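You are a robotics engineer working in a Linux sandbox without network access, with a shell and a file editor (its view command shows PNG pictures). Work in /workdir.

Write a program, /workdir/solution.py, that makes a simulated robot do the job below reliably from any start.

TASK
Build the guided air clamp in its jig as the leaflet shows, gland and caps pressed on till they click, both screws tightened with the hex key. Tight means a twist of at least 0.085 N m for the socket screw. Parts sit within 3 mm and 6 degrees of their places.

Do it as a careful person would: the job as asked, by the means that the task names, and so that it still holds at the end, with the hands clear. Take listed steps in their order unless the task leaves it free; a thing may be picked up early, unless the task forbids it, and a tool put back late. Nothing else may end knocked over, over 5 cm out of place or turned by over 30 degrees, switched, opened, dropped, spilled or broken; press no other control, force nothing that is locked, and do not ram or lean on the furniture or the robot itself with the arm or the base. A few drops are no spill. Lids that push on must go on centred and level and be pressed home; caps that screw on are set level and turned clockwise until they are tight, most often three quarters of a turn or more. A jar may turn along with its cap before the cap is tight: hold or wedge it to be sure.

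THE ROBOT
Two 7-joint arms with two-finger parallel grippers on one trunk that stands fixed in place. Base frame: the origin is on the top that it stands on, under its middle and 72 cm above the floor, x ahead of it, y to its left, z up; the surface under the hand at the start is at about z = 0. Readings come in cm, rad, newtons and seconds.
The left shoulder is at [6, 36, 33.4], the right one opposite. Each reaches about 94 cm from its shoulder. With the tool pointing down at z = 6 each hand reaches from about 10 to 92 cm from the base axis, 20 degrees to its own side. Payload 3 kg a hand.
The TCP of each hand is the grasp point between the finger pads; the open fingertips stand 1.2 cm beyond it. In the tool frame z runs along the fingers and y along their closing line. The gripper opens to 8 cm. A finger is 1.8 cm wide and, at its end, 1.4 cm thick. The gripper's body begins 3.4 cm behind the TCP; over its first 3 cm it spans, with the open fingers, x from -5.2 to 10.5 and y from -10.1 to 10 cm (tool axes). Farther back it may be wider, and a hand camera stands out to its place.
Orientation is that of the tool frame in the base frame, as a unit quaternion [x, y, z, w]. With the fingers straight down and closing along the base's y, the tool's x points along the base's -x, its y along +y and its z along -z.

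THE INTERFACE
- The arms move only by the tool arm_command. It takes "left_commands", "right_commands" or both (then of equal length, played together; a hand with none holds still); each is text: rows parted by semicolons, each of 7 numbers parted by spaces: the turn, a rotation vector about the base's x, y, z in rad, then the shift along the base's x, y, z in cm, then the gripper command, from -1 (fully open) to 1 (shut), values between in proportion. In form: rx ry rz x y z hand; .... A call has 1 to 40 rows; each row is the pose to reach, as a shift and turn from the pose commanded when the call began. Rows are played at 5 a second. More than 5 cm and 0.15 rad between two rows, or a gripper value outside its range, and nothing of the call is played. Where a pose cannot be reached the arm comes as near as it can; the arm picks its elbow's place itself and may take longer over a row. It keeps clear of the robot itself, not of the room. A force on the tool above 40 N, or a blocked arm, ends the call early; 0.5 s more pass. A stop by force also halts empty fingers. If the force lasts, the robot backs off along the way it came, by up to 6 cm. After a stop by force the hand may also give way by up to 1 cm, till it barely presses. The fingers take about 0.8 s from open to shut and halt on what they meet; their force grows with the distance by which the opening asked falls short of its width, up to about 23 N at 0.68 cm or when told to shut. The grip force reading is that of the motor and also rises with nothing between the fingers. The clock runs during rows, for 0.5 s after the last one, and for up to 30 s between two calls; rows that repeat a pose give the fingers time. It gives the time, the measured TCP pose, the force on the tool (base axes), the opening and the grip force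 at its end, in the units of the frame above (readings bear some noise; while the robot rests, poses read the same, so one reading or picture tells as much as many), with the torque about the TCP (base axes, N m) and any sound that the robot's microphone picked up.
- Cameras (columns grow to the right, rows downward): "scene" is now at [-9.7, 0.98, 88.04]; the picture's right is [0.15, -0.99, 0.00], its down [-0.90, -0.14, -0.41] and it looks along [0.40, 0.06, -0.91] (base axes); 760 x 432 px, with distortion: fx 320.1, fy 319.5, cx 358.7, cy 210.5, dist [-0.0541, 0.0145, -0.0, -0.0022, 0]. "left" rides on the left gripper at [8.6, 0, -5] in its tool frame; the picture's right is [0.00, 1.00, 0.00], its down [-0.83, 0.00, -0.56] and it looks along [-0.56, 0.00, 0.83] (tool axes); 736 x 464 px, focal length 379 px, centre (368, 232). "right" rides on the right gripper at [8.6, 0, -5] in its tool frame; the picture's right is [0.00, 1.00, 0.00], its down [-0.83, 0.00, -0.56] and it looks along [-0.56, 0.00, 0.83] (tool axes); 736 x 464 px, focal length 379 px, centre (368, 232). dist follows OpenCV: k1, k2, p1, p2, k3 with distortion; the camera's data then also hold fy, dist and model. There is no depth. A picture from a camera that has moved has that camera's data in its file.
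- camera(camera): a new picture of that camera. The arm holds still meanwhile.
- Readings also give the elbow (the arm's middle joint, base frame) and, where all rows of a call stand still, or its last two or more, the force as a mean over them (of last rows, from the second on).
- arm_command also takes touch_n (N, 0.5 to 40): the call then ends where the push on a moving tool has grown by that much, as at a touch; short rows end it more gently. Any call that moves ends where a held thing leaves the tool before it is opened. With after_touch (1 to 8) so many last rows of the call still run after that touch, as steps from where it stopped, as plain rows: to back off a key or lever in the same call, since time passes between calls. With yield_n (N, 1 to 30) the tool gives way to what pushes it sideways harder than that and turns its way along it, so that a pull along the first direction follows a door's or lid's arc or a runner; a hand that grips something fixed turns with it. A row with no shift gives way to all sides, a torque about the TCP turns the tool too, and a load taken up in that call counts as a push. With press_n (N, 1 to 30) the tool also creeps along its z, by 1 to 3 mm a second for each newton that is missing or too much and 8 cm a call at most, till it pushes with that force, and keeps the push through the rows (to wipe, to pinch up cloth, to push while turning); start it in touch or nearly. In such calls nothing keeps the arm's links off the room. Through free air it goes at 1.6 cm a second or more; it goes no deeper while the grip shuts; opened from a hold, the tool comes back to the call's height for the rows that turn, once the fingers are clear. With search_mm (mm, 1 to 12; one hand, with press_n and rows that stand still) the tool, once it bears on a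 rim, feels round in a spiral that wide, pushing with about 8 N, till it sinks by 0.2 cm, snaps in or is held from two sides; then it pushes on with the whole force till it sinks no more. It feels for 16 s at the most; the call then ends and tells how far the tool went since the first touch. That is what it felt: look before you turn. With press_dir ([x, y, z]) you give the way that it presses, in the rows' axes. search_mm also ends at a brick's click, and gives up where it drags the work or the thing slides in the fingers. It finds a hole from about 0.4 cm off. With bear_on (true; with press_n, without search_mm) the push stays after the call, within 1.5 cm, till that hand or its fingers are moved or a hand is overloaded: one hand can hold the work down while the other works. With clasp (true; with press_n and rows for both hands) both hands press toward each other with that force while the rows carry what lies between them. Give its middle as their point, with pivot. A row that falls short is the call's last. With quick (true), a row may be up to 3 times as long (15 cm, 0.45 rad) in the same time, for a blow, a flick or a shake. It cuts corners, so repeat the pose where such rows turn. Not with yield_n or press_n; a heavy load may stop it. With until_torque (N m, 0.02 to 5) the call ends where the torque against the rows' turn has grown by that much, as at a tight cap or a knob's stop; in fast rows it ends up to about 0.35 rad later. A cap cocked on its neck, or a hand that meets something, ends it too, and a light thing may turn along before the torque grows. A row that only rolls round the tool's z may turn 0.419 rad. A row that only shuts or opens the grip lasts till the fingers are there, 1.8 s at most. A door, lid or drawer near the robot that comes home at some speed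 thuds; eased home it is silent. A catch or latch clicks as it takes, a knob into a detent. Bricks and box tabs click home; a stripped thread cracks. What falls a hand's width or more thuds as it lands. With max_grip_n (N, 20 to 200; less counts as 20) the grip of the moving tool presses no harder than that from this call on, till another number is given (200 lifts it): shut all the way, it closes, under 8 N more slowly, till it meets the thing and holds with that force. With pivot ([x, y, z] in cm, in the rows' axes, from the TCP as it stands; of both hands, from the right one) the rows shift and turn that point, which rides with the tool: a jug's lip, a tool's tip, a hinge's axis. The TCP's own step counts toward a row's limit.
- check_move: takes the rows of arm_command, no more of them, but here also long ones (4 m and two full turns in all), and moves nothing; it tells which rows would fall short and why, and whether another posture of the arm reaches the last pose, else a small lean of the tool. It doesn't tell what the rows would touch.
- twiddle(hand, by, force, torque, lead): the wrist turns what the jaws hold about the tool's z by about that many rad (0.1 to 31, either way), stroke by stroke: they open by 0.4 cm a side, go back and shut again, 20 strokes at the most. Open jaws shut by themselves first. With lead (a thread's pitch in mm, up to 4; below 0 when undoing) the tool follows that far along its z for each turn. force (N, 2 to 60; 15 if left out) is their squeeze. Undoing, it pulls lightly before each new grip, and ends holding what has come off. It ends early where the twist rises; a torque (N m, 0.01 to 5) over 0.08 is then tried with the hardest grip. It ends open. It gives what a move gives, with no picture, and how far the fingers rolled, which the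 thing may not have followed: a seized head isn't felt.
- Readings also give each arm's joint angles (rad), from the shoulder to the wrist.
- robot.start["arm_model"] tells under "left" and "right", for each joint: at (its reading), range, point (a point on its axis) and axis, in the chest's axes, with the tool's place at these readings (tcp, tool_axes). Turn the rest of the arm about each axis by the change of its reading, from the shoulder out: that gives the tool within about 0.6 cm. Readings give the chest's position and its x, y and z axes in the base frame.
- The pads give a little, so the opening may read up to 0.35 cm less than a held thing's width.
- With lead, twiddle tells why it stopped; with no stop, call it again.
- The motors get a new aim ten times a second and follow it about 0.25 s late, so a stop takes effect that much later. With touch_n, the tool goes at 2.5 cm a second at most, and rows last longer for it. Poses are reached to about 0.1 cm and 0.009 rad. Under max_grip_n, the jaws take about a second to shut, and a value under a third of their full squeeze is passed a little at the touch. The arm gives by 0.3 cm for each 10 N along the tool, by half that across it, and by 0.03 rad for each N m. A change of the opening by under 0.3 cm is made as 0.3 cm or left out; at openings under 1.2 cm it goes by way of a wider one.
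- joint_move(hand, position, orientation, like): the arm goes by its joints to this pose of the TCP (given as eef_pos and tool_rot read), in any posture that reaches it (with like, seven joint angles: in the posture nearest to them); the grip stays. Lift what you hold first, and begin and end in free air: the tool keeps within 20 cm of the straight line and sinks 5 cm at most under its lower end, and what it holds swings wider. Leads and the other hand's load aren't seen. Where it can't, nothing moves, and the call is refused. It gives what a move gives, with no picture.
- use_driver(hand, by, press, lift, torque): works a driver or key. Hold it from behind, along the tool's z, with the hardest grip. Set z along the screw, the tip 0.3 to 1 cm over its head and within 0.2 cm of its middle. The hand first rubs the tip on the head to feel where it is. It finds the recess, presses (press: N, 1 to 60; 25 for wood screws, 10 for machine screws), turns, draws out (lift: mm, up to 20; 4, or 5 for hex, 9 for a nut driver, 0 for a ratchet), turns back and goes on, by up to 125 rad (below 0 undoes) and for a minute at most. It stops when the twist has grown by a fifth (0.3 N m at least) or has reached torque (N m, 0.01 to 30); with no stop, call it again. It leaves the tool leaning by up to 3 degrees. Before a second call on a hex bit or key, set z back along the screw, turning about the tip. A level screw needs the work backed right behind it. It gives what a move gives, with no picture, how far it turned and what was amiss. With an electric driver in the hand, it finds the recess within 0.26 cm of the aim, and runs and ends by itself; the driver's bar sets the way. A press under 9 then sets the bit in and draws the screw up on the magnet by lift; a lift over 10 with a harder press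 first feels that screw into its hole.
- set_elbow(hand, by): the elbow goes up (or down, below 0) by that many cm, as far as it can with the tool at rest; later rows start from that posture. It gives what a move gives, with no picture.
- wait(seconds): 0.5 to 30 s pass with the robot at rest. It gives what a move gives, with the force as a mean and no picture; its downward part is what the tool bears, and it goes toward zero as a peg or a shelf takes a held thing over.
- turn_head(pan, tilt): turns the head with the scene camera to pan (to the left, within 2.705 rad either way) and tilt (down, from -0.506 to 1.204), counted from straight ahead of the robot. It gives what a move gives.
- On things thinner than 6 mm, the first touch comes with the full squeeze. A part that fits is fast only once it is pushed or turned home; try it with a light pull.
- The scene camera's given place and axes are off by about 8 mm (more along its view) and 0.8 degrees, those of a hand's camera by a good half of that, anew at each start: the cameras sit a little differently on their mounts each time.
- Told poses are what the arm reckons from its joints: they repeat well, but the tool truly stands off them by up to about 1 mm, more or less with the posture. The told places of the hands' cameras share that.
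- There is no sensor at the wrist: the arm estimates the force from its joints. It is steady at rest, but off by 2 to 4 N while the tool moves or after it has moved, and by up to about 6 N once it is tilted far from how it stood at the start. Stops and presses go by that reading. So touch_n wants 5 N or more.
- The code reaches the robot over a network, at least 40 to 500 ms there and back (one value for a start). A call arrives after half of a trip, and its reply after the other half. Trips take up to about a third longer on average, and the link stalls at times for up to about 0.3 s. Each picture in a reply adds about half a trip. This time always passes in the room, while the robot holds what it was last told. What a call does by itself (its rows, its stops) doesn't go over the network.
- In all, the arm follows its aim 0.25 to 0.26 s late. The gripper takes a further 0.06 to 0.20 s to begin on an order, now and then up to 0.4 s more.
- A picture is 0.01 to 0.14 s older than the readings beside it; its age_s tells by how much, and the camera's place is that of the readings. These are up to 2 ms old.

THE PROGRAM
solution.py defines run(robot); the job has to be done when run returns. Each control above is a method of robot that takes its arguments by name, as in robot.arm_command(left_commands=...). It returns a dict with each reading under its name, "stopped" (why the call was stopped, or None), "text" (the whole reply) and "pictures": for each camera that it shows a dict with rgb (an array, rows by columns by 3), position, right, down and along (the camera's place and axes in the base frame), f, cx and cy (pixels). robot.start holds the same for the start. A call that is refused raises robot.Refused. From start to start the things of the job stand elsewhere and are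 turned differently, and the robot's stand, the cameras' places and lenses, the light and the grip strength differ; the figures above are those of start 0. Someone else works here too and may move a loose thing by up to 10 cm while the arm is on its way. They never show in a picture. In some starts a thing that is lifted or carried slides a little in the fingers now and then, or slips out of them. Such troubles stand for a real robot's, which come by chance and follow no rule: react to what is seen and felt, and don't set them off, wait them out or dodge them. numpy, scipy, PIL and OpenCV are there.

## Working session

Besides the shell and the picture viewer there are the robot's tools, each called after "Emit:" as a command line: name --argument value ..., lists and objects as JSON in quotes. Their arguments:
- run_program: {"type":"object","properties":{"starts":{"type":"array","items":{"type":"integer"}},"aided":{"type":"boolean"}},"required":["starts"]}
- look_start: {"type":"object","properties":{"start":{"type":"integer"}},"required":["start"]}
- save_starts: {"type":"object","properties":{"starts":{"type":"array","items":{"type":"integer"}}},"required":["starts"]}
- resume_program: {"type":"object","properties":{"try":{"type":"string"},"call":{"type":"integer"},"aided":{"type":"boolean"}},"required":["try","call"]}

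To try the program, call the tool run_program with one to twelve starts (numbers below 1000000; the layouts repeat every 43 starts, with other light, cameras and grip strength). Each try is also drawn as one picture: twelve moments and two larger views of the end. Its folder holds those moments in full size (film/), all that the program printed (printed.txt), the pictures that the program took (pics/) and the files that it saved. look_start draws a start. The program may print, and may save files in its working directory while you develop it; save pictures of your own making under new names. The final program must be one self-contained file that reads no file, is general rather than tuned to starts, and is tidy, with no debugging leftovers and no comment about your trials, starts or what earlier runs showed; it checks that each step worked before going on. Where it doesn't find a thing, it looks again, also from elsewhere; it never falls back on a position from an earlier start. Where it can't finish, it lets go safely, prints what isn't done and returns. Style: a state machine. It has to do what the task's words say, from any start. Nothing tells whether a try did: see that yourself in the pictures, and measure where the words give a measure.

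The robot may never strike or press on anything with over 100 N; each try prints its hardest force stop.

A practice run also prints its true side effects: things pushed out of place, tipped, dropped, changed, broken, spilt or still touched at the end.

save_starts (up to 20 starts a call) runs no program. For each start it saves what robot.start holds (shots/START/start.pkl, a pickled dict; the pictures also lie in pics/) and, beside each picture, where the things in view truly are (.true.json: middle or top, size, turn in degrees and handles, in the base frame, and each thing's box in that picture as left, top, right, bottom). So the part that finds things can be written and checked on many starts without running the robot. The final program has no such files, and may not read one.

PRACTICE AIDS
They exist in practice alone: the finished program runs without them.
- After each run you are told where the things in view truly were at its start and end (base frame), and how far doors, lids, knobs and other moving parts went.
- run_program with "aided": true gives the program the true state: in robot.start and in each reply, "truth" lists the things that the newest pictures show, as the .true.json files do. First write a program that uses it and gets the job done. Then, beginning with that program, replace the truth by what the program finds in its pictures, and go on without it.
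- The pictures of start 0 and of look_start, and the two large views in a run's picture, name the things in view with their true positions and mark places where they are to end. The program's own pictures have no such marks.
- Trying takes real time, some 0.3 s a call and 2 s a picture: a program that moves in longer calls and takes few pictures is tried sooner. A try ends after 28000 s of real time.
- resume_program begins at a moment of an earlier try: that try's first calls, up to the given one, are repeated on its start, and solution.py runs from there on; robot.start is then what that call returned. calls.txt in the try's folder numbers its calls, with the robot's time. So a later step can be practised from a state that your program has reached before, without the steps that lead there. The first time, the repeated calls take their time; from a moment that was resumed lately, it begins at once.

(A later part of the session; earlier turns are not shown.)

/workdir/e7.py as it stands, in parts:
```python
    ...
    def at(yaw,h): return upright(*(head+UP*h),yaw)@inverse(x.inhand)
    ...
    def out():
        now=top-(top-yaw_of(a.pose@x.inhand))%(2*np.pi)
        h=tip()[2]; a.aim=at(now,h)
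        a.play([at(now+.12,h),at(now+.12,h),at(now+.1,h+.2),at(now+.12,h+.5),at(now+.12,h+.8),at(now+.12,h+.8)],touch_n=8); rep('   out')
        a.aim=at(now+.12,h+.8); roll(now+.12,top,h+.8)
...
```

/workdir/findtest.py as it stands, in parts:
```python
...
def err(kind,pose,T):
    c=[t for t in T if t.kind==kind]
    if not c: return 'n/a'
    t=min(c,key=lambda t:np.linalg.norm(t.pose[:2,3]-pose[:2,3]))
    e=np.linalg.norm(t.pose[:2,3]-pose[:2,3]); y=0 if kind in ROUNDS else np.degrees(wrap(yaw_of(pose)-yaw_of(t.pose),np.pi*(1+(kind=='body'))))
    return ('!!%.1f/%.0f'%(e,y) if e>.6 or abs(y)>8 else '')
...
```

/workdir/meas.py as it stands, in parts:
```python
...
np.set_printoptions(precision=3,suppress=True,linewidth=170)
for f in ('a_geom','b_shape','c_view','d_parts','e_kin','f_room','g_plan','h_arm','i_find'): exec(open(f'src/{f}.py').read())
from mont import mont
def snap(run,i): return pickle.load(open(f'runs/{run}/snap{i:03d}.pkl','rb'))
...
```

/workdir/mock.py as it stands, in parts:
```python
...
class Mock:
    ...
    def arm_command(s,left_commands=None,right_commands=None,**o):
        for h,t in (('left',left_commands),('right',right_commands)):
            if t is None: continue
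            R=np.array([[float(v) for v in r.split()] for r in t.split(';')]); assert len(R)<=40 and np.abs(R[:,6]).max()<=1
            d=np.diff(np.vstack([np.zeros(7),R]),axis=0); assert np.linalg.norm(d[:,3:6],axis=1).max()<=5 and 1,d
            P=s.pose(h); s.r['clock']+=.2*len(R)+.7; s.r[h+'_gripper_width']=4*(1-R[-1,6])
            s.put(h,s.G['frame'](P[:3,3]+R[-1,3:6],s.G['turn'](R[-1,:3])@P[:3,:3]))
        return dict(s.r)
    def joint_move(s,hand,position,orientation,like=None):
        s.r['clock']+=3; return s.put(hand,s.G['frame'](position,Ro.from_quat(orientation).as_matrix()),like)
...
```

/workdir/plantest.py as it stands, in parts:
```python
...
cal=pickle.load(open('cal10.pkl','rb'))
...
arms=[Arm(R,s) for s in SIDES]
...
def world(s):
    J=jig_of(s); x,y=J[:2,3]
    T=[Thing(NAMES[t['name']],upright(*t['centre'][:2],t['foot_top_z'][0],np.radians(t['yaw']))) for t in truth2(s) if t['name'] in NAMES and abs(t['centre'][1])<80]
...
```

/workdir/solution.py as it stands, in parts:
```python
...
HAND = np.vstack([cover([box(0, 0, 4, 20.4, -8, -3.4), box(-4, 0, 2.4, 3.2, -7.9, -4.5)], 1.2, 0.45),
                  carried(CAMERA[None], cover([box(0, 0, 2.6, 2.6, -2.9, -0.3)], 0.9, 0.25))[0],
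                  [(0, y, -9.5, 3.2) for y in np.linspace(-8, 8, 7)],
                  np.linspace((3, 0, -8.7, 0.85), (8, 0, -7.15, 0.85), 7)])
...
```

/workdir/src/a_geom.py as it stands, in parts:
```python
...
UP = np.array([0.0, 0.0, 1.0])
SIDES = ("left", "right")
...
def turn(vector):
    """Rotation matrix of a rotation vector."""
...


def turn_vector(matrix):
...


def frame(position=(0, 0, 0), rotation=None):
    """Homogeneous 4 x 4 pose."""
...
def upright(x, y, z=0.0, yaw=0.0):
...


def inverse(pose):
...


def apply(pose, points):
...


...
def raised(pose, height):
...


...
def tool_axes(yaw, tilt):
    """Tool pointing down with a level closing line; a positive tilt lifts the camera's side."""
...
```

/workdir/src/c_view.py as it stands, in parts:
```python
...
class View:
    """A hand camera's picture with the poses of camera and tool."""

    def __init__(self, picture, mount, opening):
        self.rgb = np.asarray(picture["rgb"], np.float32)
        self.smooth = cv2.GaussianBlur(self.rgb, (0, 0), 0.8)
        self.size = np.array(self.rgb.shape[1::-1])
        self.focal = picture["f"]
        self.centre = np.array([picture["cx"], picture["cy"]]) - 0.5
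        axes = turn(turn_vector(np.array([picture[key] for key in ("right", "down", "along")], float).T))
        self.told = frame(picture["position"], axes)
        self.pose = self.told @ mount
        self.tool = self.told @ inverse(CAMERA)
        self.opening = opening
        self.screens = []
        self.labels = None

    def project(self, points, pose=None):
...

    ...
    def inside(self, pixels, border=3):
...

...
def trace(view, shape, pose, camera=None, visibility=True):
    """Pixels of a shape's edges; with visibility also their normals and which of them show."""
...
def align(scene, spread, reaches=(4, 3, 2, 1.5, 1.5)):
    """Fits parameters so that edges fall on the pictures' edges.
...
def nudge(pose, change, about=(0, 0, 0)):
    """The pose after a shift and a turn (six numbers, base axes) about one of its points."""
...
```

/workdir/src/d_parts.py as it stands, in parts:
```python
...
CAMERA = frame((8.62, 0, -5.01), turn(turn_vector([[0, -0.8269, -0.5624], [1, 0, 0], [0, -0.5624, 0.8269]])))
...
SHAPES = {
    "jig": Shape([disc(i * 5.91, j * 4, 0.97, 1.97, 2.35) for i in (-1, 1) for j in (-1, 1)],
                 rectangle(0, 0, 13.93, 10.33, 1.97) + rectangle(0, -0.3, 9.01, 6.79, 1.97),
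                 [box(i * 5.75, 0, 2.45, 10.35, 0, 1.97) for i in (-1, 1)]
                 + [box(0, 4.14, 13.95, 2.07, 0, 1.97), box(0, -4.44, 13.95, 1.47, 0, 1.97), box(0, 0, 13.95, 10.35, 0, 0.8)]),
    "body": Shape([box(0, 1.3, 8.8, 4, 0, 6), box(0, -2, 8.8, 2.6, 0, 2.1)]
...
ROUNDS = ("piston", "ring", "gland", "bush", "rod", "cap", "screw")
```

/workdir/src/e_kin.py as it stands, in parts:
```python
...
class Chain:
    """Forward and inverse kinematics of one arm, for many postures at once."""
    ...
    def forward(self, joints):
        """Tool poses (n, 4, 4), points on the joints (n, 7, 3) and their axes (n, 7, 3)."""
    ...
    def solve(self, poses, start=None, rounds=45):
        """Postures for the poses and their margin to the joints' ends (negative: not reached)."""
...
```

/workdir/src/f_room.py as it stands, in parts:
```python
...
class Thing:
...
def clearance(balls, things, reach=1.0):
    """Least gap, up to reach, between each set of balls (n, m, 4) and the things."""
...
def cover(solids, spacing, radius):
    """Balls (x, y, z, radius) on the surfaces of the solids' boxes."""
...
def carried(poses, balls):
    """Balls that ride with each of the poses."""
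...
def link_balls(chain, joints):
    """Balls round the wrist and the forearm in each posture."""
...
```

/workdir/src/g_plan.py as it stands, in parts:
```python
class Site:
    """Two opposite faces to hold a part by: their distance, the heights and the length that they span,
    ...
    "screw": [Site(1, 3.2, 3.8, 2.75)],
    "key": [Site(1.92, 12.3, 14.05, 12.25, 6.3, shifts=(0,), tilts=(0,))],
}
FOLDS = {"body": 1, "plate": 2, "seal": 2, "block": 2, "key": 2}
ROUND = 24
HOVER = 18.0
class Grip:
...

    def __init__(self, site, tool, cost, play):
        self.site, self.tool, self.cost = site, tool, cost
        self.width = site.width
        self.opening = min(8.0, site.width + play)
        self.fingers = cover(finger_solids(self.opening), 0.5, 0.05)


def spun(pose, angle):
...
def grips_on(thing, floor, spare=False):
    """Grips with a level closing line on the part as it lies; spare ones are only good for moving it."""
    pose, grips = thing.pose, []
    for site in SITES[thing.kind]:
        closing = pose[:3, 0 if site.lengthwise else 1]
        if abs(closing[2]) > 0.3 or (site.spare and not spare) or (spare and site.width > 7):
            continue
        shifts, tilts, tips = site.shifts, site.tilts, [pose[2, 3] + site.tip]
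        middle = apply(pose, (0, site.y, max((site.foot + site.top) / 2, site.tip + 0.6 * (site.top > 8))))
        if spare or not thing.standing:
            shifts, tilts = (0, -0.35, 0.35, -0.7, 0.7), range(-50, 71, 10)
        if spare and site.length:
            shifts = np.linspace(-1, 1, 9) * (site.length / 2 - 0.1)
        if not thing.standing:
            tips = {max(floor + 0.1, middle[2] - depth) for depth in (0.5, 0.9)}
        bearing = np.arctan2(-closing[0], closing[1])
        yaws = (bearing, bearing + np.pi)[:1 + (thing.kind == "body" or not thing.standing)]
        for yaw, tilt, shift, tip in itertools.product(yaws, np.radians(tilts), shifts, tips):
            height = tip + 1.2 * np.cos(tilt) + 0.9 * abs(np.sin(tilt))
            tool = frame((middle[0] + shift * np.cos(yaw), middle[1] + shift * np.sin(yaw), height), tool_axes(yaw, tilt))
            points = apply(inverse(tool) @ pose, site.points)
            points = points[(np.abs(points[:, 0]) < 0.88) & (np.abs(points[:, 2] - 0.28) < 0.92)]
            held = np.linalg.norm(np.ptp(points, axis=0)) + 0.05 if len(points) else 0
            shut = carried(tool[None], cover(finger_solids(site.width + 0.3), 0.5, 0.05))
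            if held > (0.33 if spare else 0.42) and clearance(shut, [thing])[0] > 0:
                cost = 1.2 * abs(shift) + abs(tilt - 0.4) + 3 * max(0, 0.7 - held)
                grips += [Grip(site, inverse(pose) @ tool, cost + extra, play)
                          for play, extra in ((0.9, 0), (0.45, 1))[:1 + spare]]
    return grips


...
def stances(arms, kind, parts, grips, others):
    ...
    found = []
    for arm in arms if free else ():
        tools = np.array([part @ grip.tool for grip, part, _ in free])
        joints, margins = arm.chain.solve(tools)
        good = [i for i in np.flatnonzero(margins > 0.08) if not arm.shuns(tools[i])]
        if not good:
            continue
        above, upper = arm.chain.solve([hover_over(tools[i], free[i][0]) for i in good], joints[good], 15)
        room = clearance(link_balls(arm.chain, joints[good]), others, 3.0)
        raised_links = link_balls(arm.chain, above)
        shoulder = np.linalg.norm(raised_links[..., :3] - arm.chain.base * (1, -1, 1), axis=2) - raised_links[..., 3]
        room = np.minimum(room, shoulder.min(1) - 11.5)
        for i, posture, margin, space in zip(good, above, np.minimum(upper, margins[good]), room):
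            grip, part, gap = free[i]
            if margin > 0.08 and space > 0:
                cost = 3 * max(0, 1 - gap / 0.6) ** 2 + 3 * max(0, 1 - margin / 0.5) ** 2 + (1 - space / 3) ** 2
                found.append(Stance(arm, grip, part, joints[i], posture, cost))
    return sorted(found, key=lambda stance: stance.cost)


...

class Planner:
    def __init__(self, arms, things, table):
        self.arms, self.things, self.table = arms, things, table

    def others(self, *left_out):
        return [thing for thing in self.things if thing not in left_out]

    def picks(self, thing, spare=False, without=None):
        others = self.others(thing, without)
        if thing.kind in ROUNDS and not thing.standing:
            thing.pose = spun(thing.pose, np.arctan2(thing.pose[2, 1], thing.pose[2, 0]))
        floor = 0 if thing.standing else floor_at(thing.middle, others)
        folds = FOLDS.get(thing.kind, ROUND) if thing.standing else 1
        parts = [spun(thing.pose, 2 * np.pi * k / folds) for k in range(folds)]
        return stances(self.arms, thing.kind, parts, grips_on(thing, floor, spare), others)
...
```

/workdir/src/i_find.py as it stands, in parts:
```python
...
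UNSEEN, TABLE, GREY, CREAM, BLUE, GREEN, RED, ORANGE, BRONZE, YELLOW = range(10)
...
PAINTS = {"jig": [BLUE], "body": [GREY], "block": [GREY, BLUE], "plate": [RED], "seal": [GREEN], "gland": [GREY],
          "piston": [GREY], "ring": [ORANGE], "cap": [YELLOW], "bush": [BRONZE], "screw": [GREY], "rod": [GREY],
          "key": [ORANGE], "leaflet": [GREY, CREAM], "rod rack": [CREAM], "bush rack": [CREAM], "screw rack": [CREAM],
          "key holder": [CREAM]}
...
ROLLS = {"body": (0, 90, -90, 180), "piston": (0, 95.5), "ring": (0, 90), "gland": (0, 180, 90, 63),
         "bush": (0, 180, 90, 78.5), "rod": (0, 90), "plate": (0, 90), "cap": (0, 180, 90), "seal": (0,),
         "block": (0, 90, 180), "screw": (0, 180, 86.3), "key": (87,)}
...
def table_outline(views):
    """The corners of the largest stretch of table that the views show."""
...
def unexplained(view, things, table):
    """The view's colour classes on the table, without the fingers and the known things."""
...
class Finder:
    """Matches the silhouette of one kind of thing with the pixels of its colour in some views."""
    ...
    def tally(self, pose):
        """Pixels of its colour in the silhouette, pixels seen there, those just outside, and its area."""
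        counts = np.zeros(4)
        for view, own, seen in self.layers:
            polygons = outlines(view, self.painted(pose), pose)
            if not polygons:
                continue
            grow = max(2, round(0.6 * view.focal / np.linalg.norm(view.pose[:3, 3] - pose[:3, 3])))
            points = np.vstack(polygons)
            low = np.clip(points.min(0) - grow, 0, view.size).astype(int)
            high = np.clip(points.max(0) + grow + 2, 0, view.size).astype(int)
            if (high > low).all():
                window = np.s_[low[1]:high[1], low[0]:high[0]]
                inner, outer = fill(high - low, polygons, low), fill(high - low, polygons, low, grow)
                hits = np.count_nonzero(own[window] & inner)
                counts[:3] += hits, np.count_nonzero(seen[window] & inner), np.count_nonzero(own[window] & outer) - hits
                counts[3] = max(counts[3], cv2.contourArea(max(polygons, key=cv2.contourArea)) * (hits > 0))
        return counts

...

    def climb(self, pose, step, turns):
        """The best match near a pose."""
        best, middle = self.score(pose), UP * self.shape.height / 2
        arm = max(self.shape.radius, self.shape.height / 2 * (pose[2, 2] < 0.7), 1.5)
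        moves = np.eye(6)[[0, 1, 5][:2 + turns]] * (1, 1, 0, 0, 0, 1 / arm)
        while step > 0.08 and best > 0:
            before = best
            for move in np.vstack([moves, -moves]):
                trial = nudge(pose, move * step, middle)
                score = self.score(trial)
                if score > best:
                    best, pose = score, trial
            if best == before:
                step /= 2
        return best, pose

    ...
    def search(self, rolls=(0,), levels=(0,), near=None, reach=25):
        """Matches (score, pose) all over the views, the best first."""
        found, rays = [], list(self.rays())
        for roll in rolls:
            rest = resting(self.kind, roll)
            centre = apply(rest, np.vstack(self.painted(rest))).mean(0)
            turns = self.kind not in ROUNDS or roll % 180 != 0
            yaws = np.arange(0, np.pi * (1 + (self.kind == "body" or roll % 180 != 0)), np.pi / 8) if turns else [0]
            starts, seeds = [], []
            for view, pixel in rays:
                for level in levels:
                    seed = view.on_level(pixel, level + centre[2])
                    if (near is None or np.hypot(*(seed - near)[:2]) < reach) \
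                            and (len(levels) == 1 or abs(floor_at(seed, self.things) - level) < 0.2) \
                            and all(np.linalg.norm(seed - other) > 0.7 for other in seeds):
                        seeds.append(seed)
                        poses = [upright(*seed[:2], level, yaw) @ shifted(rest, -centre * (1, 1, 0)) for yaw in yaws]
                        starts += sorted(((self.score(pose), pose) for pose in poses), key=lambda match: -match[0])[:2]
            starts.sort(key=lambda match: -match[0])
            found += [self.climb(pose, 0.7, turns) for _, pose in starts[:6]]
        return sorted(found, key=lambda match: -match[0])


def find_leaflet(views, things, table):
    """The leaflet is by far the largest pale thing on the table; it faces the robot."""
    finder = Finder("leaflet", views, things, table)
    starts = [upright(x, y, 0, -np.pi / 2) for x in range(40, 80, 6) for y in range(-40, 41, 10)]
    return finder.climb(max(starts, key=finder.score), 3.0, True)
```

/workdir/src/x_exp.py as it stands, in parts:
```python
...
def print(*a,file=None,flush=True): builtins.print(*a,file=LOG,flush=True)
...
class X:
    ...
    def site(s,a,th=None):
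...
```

```bash
cd /workdir && cat > src/h_arm.py <<'EOF'


# ------------------------------------------------------------------ motion

class Trouble(Exception):
    """A step cannot go on as planned."""


class Dropped(Trouble):
    """The part has left the fingers."""


def between(start, goal, shares):
    spin = turn_vector(goal[:3, :3] @ start[:3, :3].T)
    return [frame(start[:3, 3] + share * (goal[:3, 3] - start[:3, 3]), turn(share * spin) @ start[:3, :3])
            for share in shares]


class Arm:
    def __init__(self, robot, side):
        self.robot, self.side = robot, side
        self.sign = 1 if side == "left" else -1
        start = robot.start
        self.chain = Chain(start["arm_model"][side], frame(start["chest position"], np.array(start["chest axes"]).T))
        self.mount = np.eye(4)  # how the camera truly sits, from where it is told to be
        self.width = 8.0
        self.held, self.in_hand = None, None
        self.shunned, self.sounds = [], []
        self.read(start)

    def read(self, reply):
        self.pose = frame(reply[self.side + "_eef_pos"], Rotation.from_quat(reply[self.side + "_tool_rot"]).as_matrix())
        self.joints = np.array(reply[self.side + "_joint angles"])
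        self.opening = reply[self.side + "_gripper_width"]
        self.stopped = reply["stopped"] or ""
        self.sounds.append(str(reply.get("heard", "")))
        if self.held and ("left the tool" in self.stopped or self.opening < 0.25):
            raise Dropped("the %s slipped out" % self.held.kind)

    @property
    def load(self):
        """Pose of the held part."""
        return self.pose @ self.in_hand

    def holding_at(self, pose):
        """The tool pose that puts the held part at a pose."""
        return pose @ inverse(self.in_hand)

    def shuns(self, pose):
        """Whether the pose is like one that the arm has failed at."""
        return any(np.linalg.norm(pose[:3, 3] - other[:3, 3]) < 2.5 and np.trace(pose[:3, :3] @ other[:3, :3].T) > 2.95
                   for other in self.shunned)

    def rows(self, poses):
        rows = [np.r_[turn_vector(pose[:3, :3] @ self.pose[:3, :3].T), pose[:3, 3] - self.pose[:3, 3], 1 - self.width / 4]
                for pose in poses]
        return {self.side + "_commands": ";".join(" ".join("%.4f" % value for value in row) for row in rows)}

    def reaches(self, goal):
        return "would fall short" not in self.robot.check_move(**self.rows(between(self.pose, goal, (0.3, 0.6, 0.8, 1))))["text"]

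    def play(self, poses, **options):
        """Moves through the poses; tells whether nothing stopped the move."""
        self.read(self.robot.arm_command(**self.rows(poses), **options))
        return not self.stopped

    def move(self, goal, step=3.0, **options):
        """A straight move that starts and ends gently."""
        spin = np.linalg.norm(turn_vector(goal[:3, :3] @ self.pose[:3, :3].T))
        count = int(np.clip(np.ceil(1.5 * max(np.linalg.norm(goal[:3, 3] - self.pose[:3, 3]) / step, spin / 0.12)), 1, 39))
        shares = np.arange(1, count + 1) / count
        return self.play(between(self.pose, goal, shares ** 2 * (3 - 2 * shares)) + [goal], **options)

    def feel(self, goal, touch=6.0, step=0.12):
        """A slow straight move that ends at a touch."""
        count = int(np.clip(np.ceil(np.linalg.norm(goal[:3, 3] - self.pose[:3, 3]) / step), 1, 40))
        return self.play(between(self.pose, goal, np.arange(1, count + 1) / count), touch_n=touch)

    def press(self, force, rows=10, **options):
        self.play([self.pose] * rows, press_n=force, press_dir=[0, 0, -1], **options)

    def rise(self, height):
        return self.move(raised(self.pose, height))

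    def grip(self, width):
        self.width = float(np.clip(width, 0, 8))
        self.play([self.pose] * 3)

    def swing(self, pose, joints):
        self.read(self.robot.joint_move(hand=self.side, position=pose[:3, 3].tolist(), like=joints.tolist(),
                                        orientation=Rotation.from_matrix(pose[:3, :3]).as_quat().tolist()))
        if self.stopped:
            raise Trouble("the %s arm was stopped on its way" % self.side)

    def glide(self, pose, joints):
        """Follows the straight line in joint space, in pieces that are nearly straight for the tool too."""
        for pieces in (1, 2, 3, 4):
            path = np.linspace(self.joints, joints, 8 * pieces + 1)
            tools = self.chain.forward(path)[0]
            tracks = [tools[8 * k:8 * k + 9, :3, 3] for k in range(pieces)]
            if all(np.linalg.norm(track - np.linspace(track[0], track[-1], 9), axis=1).max() < 16
                   and track[:, 2].min() > track[::8, 2].min() - 4 for track in tracks):
                break
        for k in range(8, 8 * pieces, 8):
            self.swing(tools[k], path[k])
        self.swing(pose, joints)

    def look(self):
        view = View(self.robot.camera(camera=self.side)["pictures"][self.side], self.mount, self.opening)
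        view.side = self.side
        return view
EOF
cat > src/j_room.py <<'EOF'


# ---------------------------------------------------------------- the room

KIT = {"key": 1, "rod rack": 1, "bush rack": 1, "screw rack": 1, "key holder": 1, "body": 1, "block": 1, "plate": 1,
       "seal": 1, "gland": 1, "piston": 1, "ring": 1, "cap": 3, "bush": 2, "screw": 2}
SOCKET = 0.4  # height of the holes' floors in the racks


def camera_at(eye, yaw, tilt):
    axes = tool_axes(yaw, tilt)
    return frame(np.asarray(eye) - axes @ CAMERA[:3, 3], axes)


def fit_edges(views, kind, pose, reaches=(8, 6, 4, 3, 2, 1.5), shift=0.4, lift=0.03, lean=None):
    """The pose at which a thing's edges fit the views, and the share of them that was found."""
    shape, standing = SHAPES[kind], abs(pose[2, 2]) > 0.97
    lean = lean or (1e-5 if standing else 0.03)
    spread = [shift, shift, lift, lean, lean, 1e-5 if standing and kind in ROUNDS else 0.06]
    middle = UP * shape.height / 2
    values, share, _ = align(lambda change: [(view, shape, nudge(pose, change, middle), view.pose) for view in views],
                             spread, reaches)
    return nudge(pose, values, middle), share


def calibrate(views, jig):
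    """How a hand camera sits, and where the jig is, from views of the jig from several sides."""
    def unpack(values):
        return frame(values[:3], turn(values[3:6])), nudge(jig, np.r_[values[6:9], 0, 0, values[9]])

    def scene(values):
        mount, pose = unpack(values)
        return [(view, SHAPES["jig"], pose, view.told @ mount) for view in views]

    values, share, _ = align(scene, [0.5] * 3 + [0.01] * 3 + [0.4, 0.4, 0.05, 0.015], (16, 12, 8, 6, 4, 3, 2, 2, 1.5, 1.5))
    return *unpack(values), share


class Room:
    """What is known of the table and the things on it, and how the arms get about and look round."""

    def __init__(self, robot):
        self.robot = robot
        self.arms = [Arm(robot, side) for side in SIDES]
        self.active = self.arms[0]
        self.things = [Thing("mast", np.eye(4))] + [Thing("arm base", upright(*arm.chain.base[:2])) for arm in self.arms]
        self.table = None

    def all(self, kind):
        return [thing for thing in self.things if thing.kind == kind]

    def others(self, *left_out):
        return [thing for thing in self.things if thing not in left_out]

    def add(self, kind, pose):
        self.things.append(Thing(kind, pose))
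        return self.things[-1]

    # Getting about

    def gaps(self, arm, joints):
        """Room round the arm and its load in each posture."""
        balls = [HAND[::5], [(0, y, -0.8, 2.2) for y in np.linspace(-1, 1, 3) * (arm.opening / 2 + 0.5)]]
        if arm.held:
            balls.append(carried(arm.in_hand[None], cover(arm.held.shape.solids, 2, 0.3))[0])
        balls = np.concatenate([carried(arm.chain.forward(joints)[0], np.vstack(balls)), link_balls(arm.chain, joints)], 1)
        obstacles = [thing for thing in self.others(arm.held) if thing.kind not in ("arm base", "mast")]
        return np.minimum(clearance(balls, obstacles, 3), (balls[..., 2] - balls[..., 3]).min(1))

    def go(self, arm, pose, joints):
        """Takes the lowest way with room to a pose; a way that the robot refuses is left for the next one."""
        middle = frame((36, 20 * arm.sign, 42), tool_axes(0, 0))
        for lift, detour in ((0, False), (10, False), (20, False), (20, True)):
            ends = [raised(end, np.clip(42 - end[2, 3], 0, lift)) for end in (arm.pose, pose)]
            postures = list(arm.chain.solve(ends, np.array([arm.joints, joints]), 20)[0])
            if detour:
                ends.insert(1, middle)
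                postures.insert(1, arm.chain.solve([middle])[0][0])
            stops = [arm.joints] + postures + [joints]
            gaps = self.gaps(arm, np.vstack([np.linspace(start, end, 14) for start, end in zip(stops, stops[1:])]))
            if gaps.min() < min(1.0, gaps[0] - 0.1, gaps[-1] - 0.1) and not detour:
                continue
            try:
                if ends[0][2, 3] > arm.pose[2, 3] + 1:
                    arm.move(ends[0], 4)
                for end, posture in zip(ends[1:], postures[1:]):
                    arm.glide(end, posture)
                if ends[-1][2, 3] > pose[2, 3] + 0.01:
                    arm.glide(pose, joints)
                return True
            except self.robot.Refused:
                continue
        return False

    def park(self, arm):
        pose = frame((-26, 76 * arm.sign, 46), tool_axes(2.25 * arm.sign, 0))
        if np.linalg.norm(arm.pose[:3, 3] - pose[:3, 3]) > 3 and not self.go(arm, pose, arm.chain.solve([pose])[0][0]):
            raise Trouble("the %s arm cannot get out of the way" % arm.side)

    def travel(self, arm, pose, joints):
        for other in self.arms:
            if other is not arm:
                self.park(other)
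        self.active = arm
        return self.go(arm, pose, joints)

    # Looking round

    def look_from(self, arms, poses, costs=0.0):
        """A view from the best of the tool poses that an arm can take, or None."""
        options = []
        for arm in arms if len(poses) else ():
            joints, margins = arm.chain.solve(poses)
            balls = np.concatenate([carried(np.array(poses), HAND[::5]), link_balls(arm.chain, joints)], 1)
            good = (margins > 0.15) & (self.gaps(arm, joints) > 1.5) & (clearance(balls, self.things[:3]) > 0)
            effort = costs + 0.6 * np.abs(joints - arm.joints).max(1) + 3 * (arm is not self.active)
            options += [(effort[i], arm, poses[i], joints[i]) for i in np.flatnonzero(good)]
        for _, arm, pose, joints in sorted(options, key=lambda option: option[0])[:9:3]:
            if self.travel(arm, pose, joints):
                if arm.width < 8:
                    arm.grip(8)
                return arm.look()
        return None

    def look_at(self, point, aside=(0, 0), height=26.0):
        """A view of a point from about so high and so far aside of it, or None."""
        wish = np.r_[point[:2] + aside, height]
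        shifts = [np.zeros(3)] + [turn(UP * k * np.pi / 3) @ (reach, 0, 0) for reach in (6, 13) for k in range(6)]
        poses, costs = [], []
        for shift, lift, yaw, tilt in itertools.product(shifts, (0, 9), np.arange(8) * np.pi / 4, (0.1, 0.4, 0.75)):
            pose = camera_at(wish + shift + UP * lift, yaw, tilt)
            x, y, z = apply(inverse(pose @ CAMERA), point)
            if abs(x) < 0.55 * z and -0.33 * z < y < 0.12 * z:
                poses.append(pose)
                costs.append(0.3 * (np.linalg.norm(shift) + lift))
        return self.look_from(sorted(self.arms, key=lambda arm: arm is not self.active), poses, np.array(costs))

    def screen(self, view, *left_out):
        """Tells the view what may hide a thing."""
        view.screens = [(thing.shape.solids, thing.pose) for thing in self.others(*left_out) if thing.shape.height < 15
                        and np.linalg.norm(thing.pose[:2, 3] - left_out[0].pose[:2, 3]) < 14]
        return view

    def finder(self, kind, views, *left_out):
        return Finder(kind, views, self.others(*left_out), self.table)

    def overview(self, height):
        views = []
        for arm in self.arms:
            for x, y, yaw, tilt in ((44, 14, 0, 30), (44, 50, 0, 30), (24, 54, 40, 38), (18, 12, -40, 30)):
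                pose = camera_at((x, y * arm.sign, height), np.radians(yaw * arm.sign), np.radians(tilt))
                if self.travel(arm, pose, arm.chain.solve([pose])[0][0]):
                    views.append(arm.look())
        return views

    def views_of_jig(self, arm, jig):
        bearing = np.arctan2(*(jig.middle - arm.chain.base)[1::-1])
        views = []
        for yaw, tilt, x, y in ((0, 35, 0, 7), (0, 5, 0, -6), (60, 35, -3, -7), (-70, 30, 3, 6), (-150, 35, 0, -5), (-150, 5, 0, 6)):
            poses, costs = [], []
            for more, height in itertools.product((0, -20, 20, -45, 45, -80, 80), (19, 25)):
                heading = bearing + np.radians(yaw * arm.sign + more)
                camera = frame(UP * height, tool_axes(heading, np.radians(tilt))) @ CAMERA
                aim = jig.middle + turn(UP * heading) @ (x, y, 0)
                poses.append(camera_at(aim + camera[:3, 2] * (camera[2, 3] - aim[2]) / camera[2, 2], heading, np.radians(tilt)))
                costs.append(abs(more) / 10 + (height - 19) / 2)
            views.append(self.look_from([arm], poses, np.array(costs)))
        return [view for view in views if view]

    def levels(self, kind, point):
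        """Heights that a thing near a point may rest at."""
        if kind not in ROLLS:
            return [0.0]
        near = [thing for thing in self.things if thing.standing and thing.shape.height < 10
                and np.hypot(*(thing.middle - point)[:2]) < thing.shape.radius + 20]
        tops = [thing.pose[2, 3] + centre[2] + half[2] for thing in near for _, centre, half in thing.shape.solids
                if half[0] > 1.1]
        return sorted({0.0} | {round(top, 1) for top in tops})

    def examine(self, kind, point):
        """The pose of a thing near a point, from three close views; None if it is not there."""
        bearing = np.arctan2(*((36, 0) - point[:2])[::-1])
        views = [self.look_at(point, turn(UP * (bearing + angle))[:2, 0] * 9) for angle in (-2, 0, 2)]
        views = [view for view in views if view]
        return self.identify(kind, views, point) if views else None

    def identify(self, kind, views, point):
        finder, rolls = self.finder(kind, views), ROLLS.get(kind, (0,))
        matches = finder.search(rolls, self.levels(kind, point), point, 7)
        if kind == "key":
            matches += finder.search((0,), (SOCKET,), point, 7)
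        matches = [match for match in distinct(matches) if match[0] > 0.25][:6]
        leans = [None] * len(matches)
        if kind in ROLLS:
            matches += [finder.climb(pose, 0.5, range(6)) for _, pose in matches[:3]]
            leans += [0.06] * 3
        results = []
        for (score, pose), lean in zip(matches, leans):
            for view in views:
                self.screen(view, Thing(kind, pose))
            pose, share = fit_edges(views, kind, pose, (5, 4, 3, 2, 1.5), 0.2, 0.2 if lean else 0.03, lean)
            score = finder.score(pose)
            if score > 0.4 and score + share > 0.95:
                results.append((score + share - 0.12 * bool(lean), pose))
        return max(results, key=lambda result: result[0])[1] if results else None

    def seek(self, kind, near, views=(), looks=24):
        """Looks for a thing, first near a point and then wherever the table has been seen least."""
        outline = self.table[:, :2].astype(np.float32)
        spots = np.array([(x, y, 0.0) for x in range(-2, 72, 4) for y in range(-90, 91, 4)
                          if cv2.pointPolygonTest(outline, (x, y), False) > 0])
        spots = spots[clearance(np.c_[spots, np.zeros(len(spots))][:, None], self.things) > -1.5]
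        seen, checked, views = np.linalg.norm(spots - near, axis=1) / 40, [], list(views)
        for _ in range(looks):
            if not views:
                target = spots[seen.argmin()]
                seen[np.linalg.norm(spots - target, axis=1) < 7] += 1
                views = [view for view in [self.look_at(target, height=34)] if view]
            for view in views:
                pixels = view.project(spots)
                shown = np.flatnonzero(view.inside(pixels, 30))
                columns, rows = pixels[shown].astype(int).T
                seen[shown[unexplained(view, self.things, self.table)[rows, columns] != UNSEEN]] += 0.7
            matches = self.finder(kind, views).search(ROLLS.get(kind, (0,)), self.levels(kind, near))
            if kind == "key":
                matches += self.finder(kind, views).search((0,), (SOCKET,))
            for score, pose in distinct(matches)[:4]:
                point = Thing(kind, pose).middle
                if score > 0.33 and all(np.hypot(*(point - other)[:2]) > 4 for other in checked):
                    checked.append(point)
                    pose = self.examine(kind, point)
                    if pose is not None:
                        return self.add(kind, pose)
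            views = []
        return None

    def take_stock(self, views):
        """Enters the things that the views show clearly; returns the kinds that are left."""
        missing = [kind for kind, count in KIT.items() for _ in range(count - len(self.all(kind)))]
        for least in (0.75, 0.62, 0.55):
            for kind in list(missing):
                matches = self.finder(kind, views).search(levels=(SOCKET,) if kind == "key" else (0.0,))
                if not matches or matches[0][0] < least:
                    continue
                score, pose = matches[0]
                rivals = [other for other in set(missing) if other != kind and PAINTS[other][0] == PAINTS[kind][0]]
                if all(match[0] < score for other in rivals if other != "key"
                       for match in self.finder(other, views).search(near=pose[:3, 3], reach=3)):
                    missing.remove(kind)
                    self.settle(self.add(kind, pose), views)
        return missing

    def settle(self, thing, views):
        """Fits a thing's edges in the views that show most of it; the body's outline does not tell its front."""
        def shown(view):
            distance = np.linalg.norm(view.pose[:3, 3] - thing.middle)
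            return trace(self.screen(view, thing), thing.shape, thing.pose)[2].sum() / distance ** 0.5

        views = sorted(views, key=shown)[-3:]
        starts = [thing.pose]
        if thing.kind == "body":
            finder = self.finder("body", views, thing)
            starts += [finder.climb(spun(thing.pose, k * np.pi / 2), 0.7, (0, 1, 5))[1] for k in (1, 2, 3)]
        pose, share = max((fit_edges(views, thing.kind, start, (5, 4, 3, 2), 0.25) for start in starts), key=lambda fit: fit[1])
        if share > 0.5 or thing.kind == "body":
            thing.pose = pose

    def gone(self, view, things):
        """The loose things that the view shows not to be where they were."""
        result = []
        for thing in things:
            if not (thing.kind == "rod" and thing.standing) and view.inside(view.project(thing.middle), 20):
                hits, seen, _, area = self.finder(thing.kind, [view], thing).tally(thing.pose)
                if seen > 0.6 * area and hits < 0.3 * seen:
                    result.append(thing)
        return result
EOF
python - <<'EOF'
p='/workdir/src/i_find.py'; s=open(p).read()
s=s.replace('''    def climb(self, pose, step, turns):
        """The best match near a pose."""''','''    def climb(self, pose, step, freedoms):
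        """The best match near a pose; freedoms 0 to 2 are shifts along the base's axes, 3 to 5 turns about them."""''')
s=s.replace('''        arm = max(self.shape.radius, self.shape.height / 2 * (pose[2, 2] < 0.7), 1.5)
        moves = np.eye(6)[[0, 1, 5][:2 + turns]] * (1, 1, 0, 0, 0, 1 / arm)''','''        lever = max(self.shape.radius, self.shape.height / 2 * (pose[2, 2] < 0.7), 1.5)
        moves = np.eye(6)[list(freedoms)] / (1, 1, 1, lever, lever, lever)''')
s=s.replace("self.climb(pose, 0.7, turns)","self.climb(pose, 0.7, (0, 1, 5)[:2 + turns])").replace("3.0, True)","3.0, (0, 1, 5))")
s=s.replace("key=cv2.contourArea)) * (hits > 0))","key=cv2.contourArea)))")
s=s.replace('''def find_leaflet''','''def distinct(matches):
    """The matches, the best first, without those that repeat a better one."""
    kept = []
    for score, pose in sorted(matches, key=lambda match: -match[0]):
        if all(np.abs(pose[:3, 2:] - other[:3, 2:]).max() > 0.25 for _, other in kept):
            kept.append((score, pose))
    return kept


def find_leaflet''')
open(p,'w').write(s)
p='/workdir/src/c_view.py'; s=open(p).read()
s=s.replace("def __init__(self, picture, mount, opening):","def __init__(self, picture, mount, opening, side=None):").replace("        self.opening = opening\n","        self.opening, self.side = opening, side\n"); open(p,'w').write(s)
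p='/workdir/src/h_arm.py'; s=open(p).read()
s=s.replace('''        view = View(self.robot.camera(camera=self.side)["pictures"][self.side], self.mount, self.opening)
        view.side = self.side
        return view''','''        return View(self.robot.camera(camera=self.side)["pictures"][self.side], self.mount, self.opening, self.side)''');open(p,'w').write(s)
p='/workdir/src/g_plan.py'; s=open(p).read()
s=s.replace('''        room = clearance(link_balls(arm.chain, joints[good]), others, 3.0)
        raised_links = link_balls(arm.chain, above)
        shoulder = np.linalg.norm(raised_links[..., :3] - arm.chain.base * (1, -1, 1), axis=2) - raised_links[..., 3]
        room = np.minimum(room, shoulder.min(1) - 11.5)
        for i, posture, margin, space in zip(good, above, np.minimum(upper, margins[good]), room):
            grip, part, gap = free[i]
            if margin > 0.08 and space > 0:
                cost = 3 * max(0, 1 - gap / 0.6) ** 2 + 3 * max(0, 1 - margin / 0.5) ** 2 + (1 - space / 3) ** 2
''','''        links, raised_links = link_balls(arm.chain, joints[good]), link_balls(arm.chain, above)
        room = clearance(links, [thing for thing in others if thing.kind not in ROBOT], 3.0)
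        # The robot keeps clear of itself, so a way that may come too near it only costs more.
        shoulder = np.linalg.norm(raised_links[..., :3] - arm.chain.base * (1, -1, 1), axis=2) - raised_links[..., 3]
        own = np.minimum(clearance(links, [thing for thing in others if thing.kind in ROBOT], 3.0), shoulder.min(1) - 11.5)
        for i, posture, margin, space, near in zip(good, above, np.minimum(upper, margins[good]), room, own):
            grip, part, gap = free[i]
            if margin > 0.08 and space > 0 and near > -3 * grip.spare:
                cost = 3 * max(0, 1 - gap / 0.6) ** 2 + 3 * max(0, 1 - margin / 0.5) ** 2
                cost += (1 - space / 3) ** 2 + 2 * (1 - min(near, 3) / 3) ** 2
''')
s=s.replace("def __init__(self, site, tool, cost, play):\n        self.site, self.tool, self.cost = site, tool, cost","def __init__(self, site, tool, cost, play, spare):\n        self.site, self.tool, self.cost, self.spare = site, tool, cost, spare").replace("cost + extra, play)","cost + extra, play, spare)")
s=s.replace("ROUND = 24",'ROBOT = ("mast", "arm base")\nROUND = 24')
s=s.replace(" or (spare and site.width > 7):",":").replace("        if spare and site.length:\n","        if spare and site.length > 3:\n")
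s=s.replace("cost = 1.2 * abs(shift) + abs(tilt - 0.4) + 3 * max(0, 0.7 - held)","cost = 1.2 * abs(shift) + abs(tilt - 0.4) + 3 * max(0, 0.7 - held) + 4 * (spare and site.width > 7)")
s=s.replace('''6.3, shifts=(0,), tilts=(0,))],''','''6.3, shifts=(0,), tilts=(0,)),
            Site(6.32, 12.3, 14.05, 12.25, 1.9, lengthwise=True, shifts=())],''')
s=s.replace('''class Planner:
    def __init__(self, arms, things, table):
        self.arms, self.things, self.table = arms, things, table

    def others(self, *left_out):
        return [thing for thing in self.things if thing not in left_out]
''','''class Planner:
    def __init__(self, room):
        self.arms, self.things, self.table, self.others = room.arms, room.things, room.table, room.others
''')
open(p,'w').write(s)
p='/workdir/src/j_room.py'; s=open(p).read()
s=s.replace('thing.kind not in ("arm base", "mast")','thing.kind not in ROBOT'); open(p,'w').write(s)
EOF
sed -i "s/'h_arm','i_find')/'h_arm','i_find','j_room')/" meas.py
cat > stocktest.py <<'EOF'
import sys
exec(open('findtest.py').read().split("if __name__=='__main__':\n  for s in map")[0])
def stock(s):
    room=Room(R); V=[]
    for i in range(1,21):
        d=snap(f'010_start{s}',i); V.append(View(d['pic'],np.eye(4),8,d['side'])); V[-1].tag=d['tag']
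    S=[v for v in V if v.tag=='survey']; T,B=world(s); t0=time.time()
    room.table=table_outline(S); leaf=room.add('leaflet',find_leaflet(S,room.things,room.table)[1])
    jig=room.add('jig',room.finder('jig',S).search()[0][1]); out=[]
    for arm in room.arms:
        own=[v for v in V if v.side==arm.side]
        m,J,sh=calibrate([v for v in own if v.tag=='cal'],jig.pose); c=cal.get((s,arm.side))
        out.append(f'{sh:.2f}'+('' if c is None else f' d{np.abs(m[:3,3]-c[:3]).max():.2f}'))
        jig.pose=J
        for v in own: v.pose=v.told@m
    miss=room.take_stock(V)
    print(s,round(time.time()-t0),out,miss,[t.kind+e for t in room.things[3:] for e in [err(t.kind,t.pose,T)] if e not in('','n/a')],flush=True)
    return room,V
if __name__=='__main__':
    for s in map(int,sys.argv[1:]): stock(s)
EOF
export OMP_NUM_THREADS=1 OPENBLAS_NUM_THREADS=1; python stocktest.py 0 3 8 9 13 16 & python stocktest.py 17 25 35 36 40 41; wait
```

```text
17 22 ['0.92 d0.00', '0.90 d0.01'] [] ['leaflet!!0.6/-1']
0 22 ['0.91 d0.01', '0.90 d0.01'] [] []
25 22 ['0.91', '0.86'] [] []
3 23 ['0.91 d0.01', '0.89 d0.01'] [] []
35 21 ['0.90', '0.90'] [] []
8 23 ['0.91 d0.01', '0.90 d0.01'] [] ['leaflet!!0.8/-0']
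36 22 ['0.91 d0.01', '0.90 d0.01'] [] ['key!!0.7/0']
9 24 ['0.91 d0.02', '0.91 d0.01'] ['screw'] []
40 22 ['0.90', '0.90'] [] []
13 23 ['0.35 d0.49', '0.90 d0.01'] [] []
41 22 ['0.91 d0.01', '0.91 d0.02'] [] []
16 23 ['0.91 d0.00', '0.91 d0.02'] [] []
```

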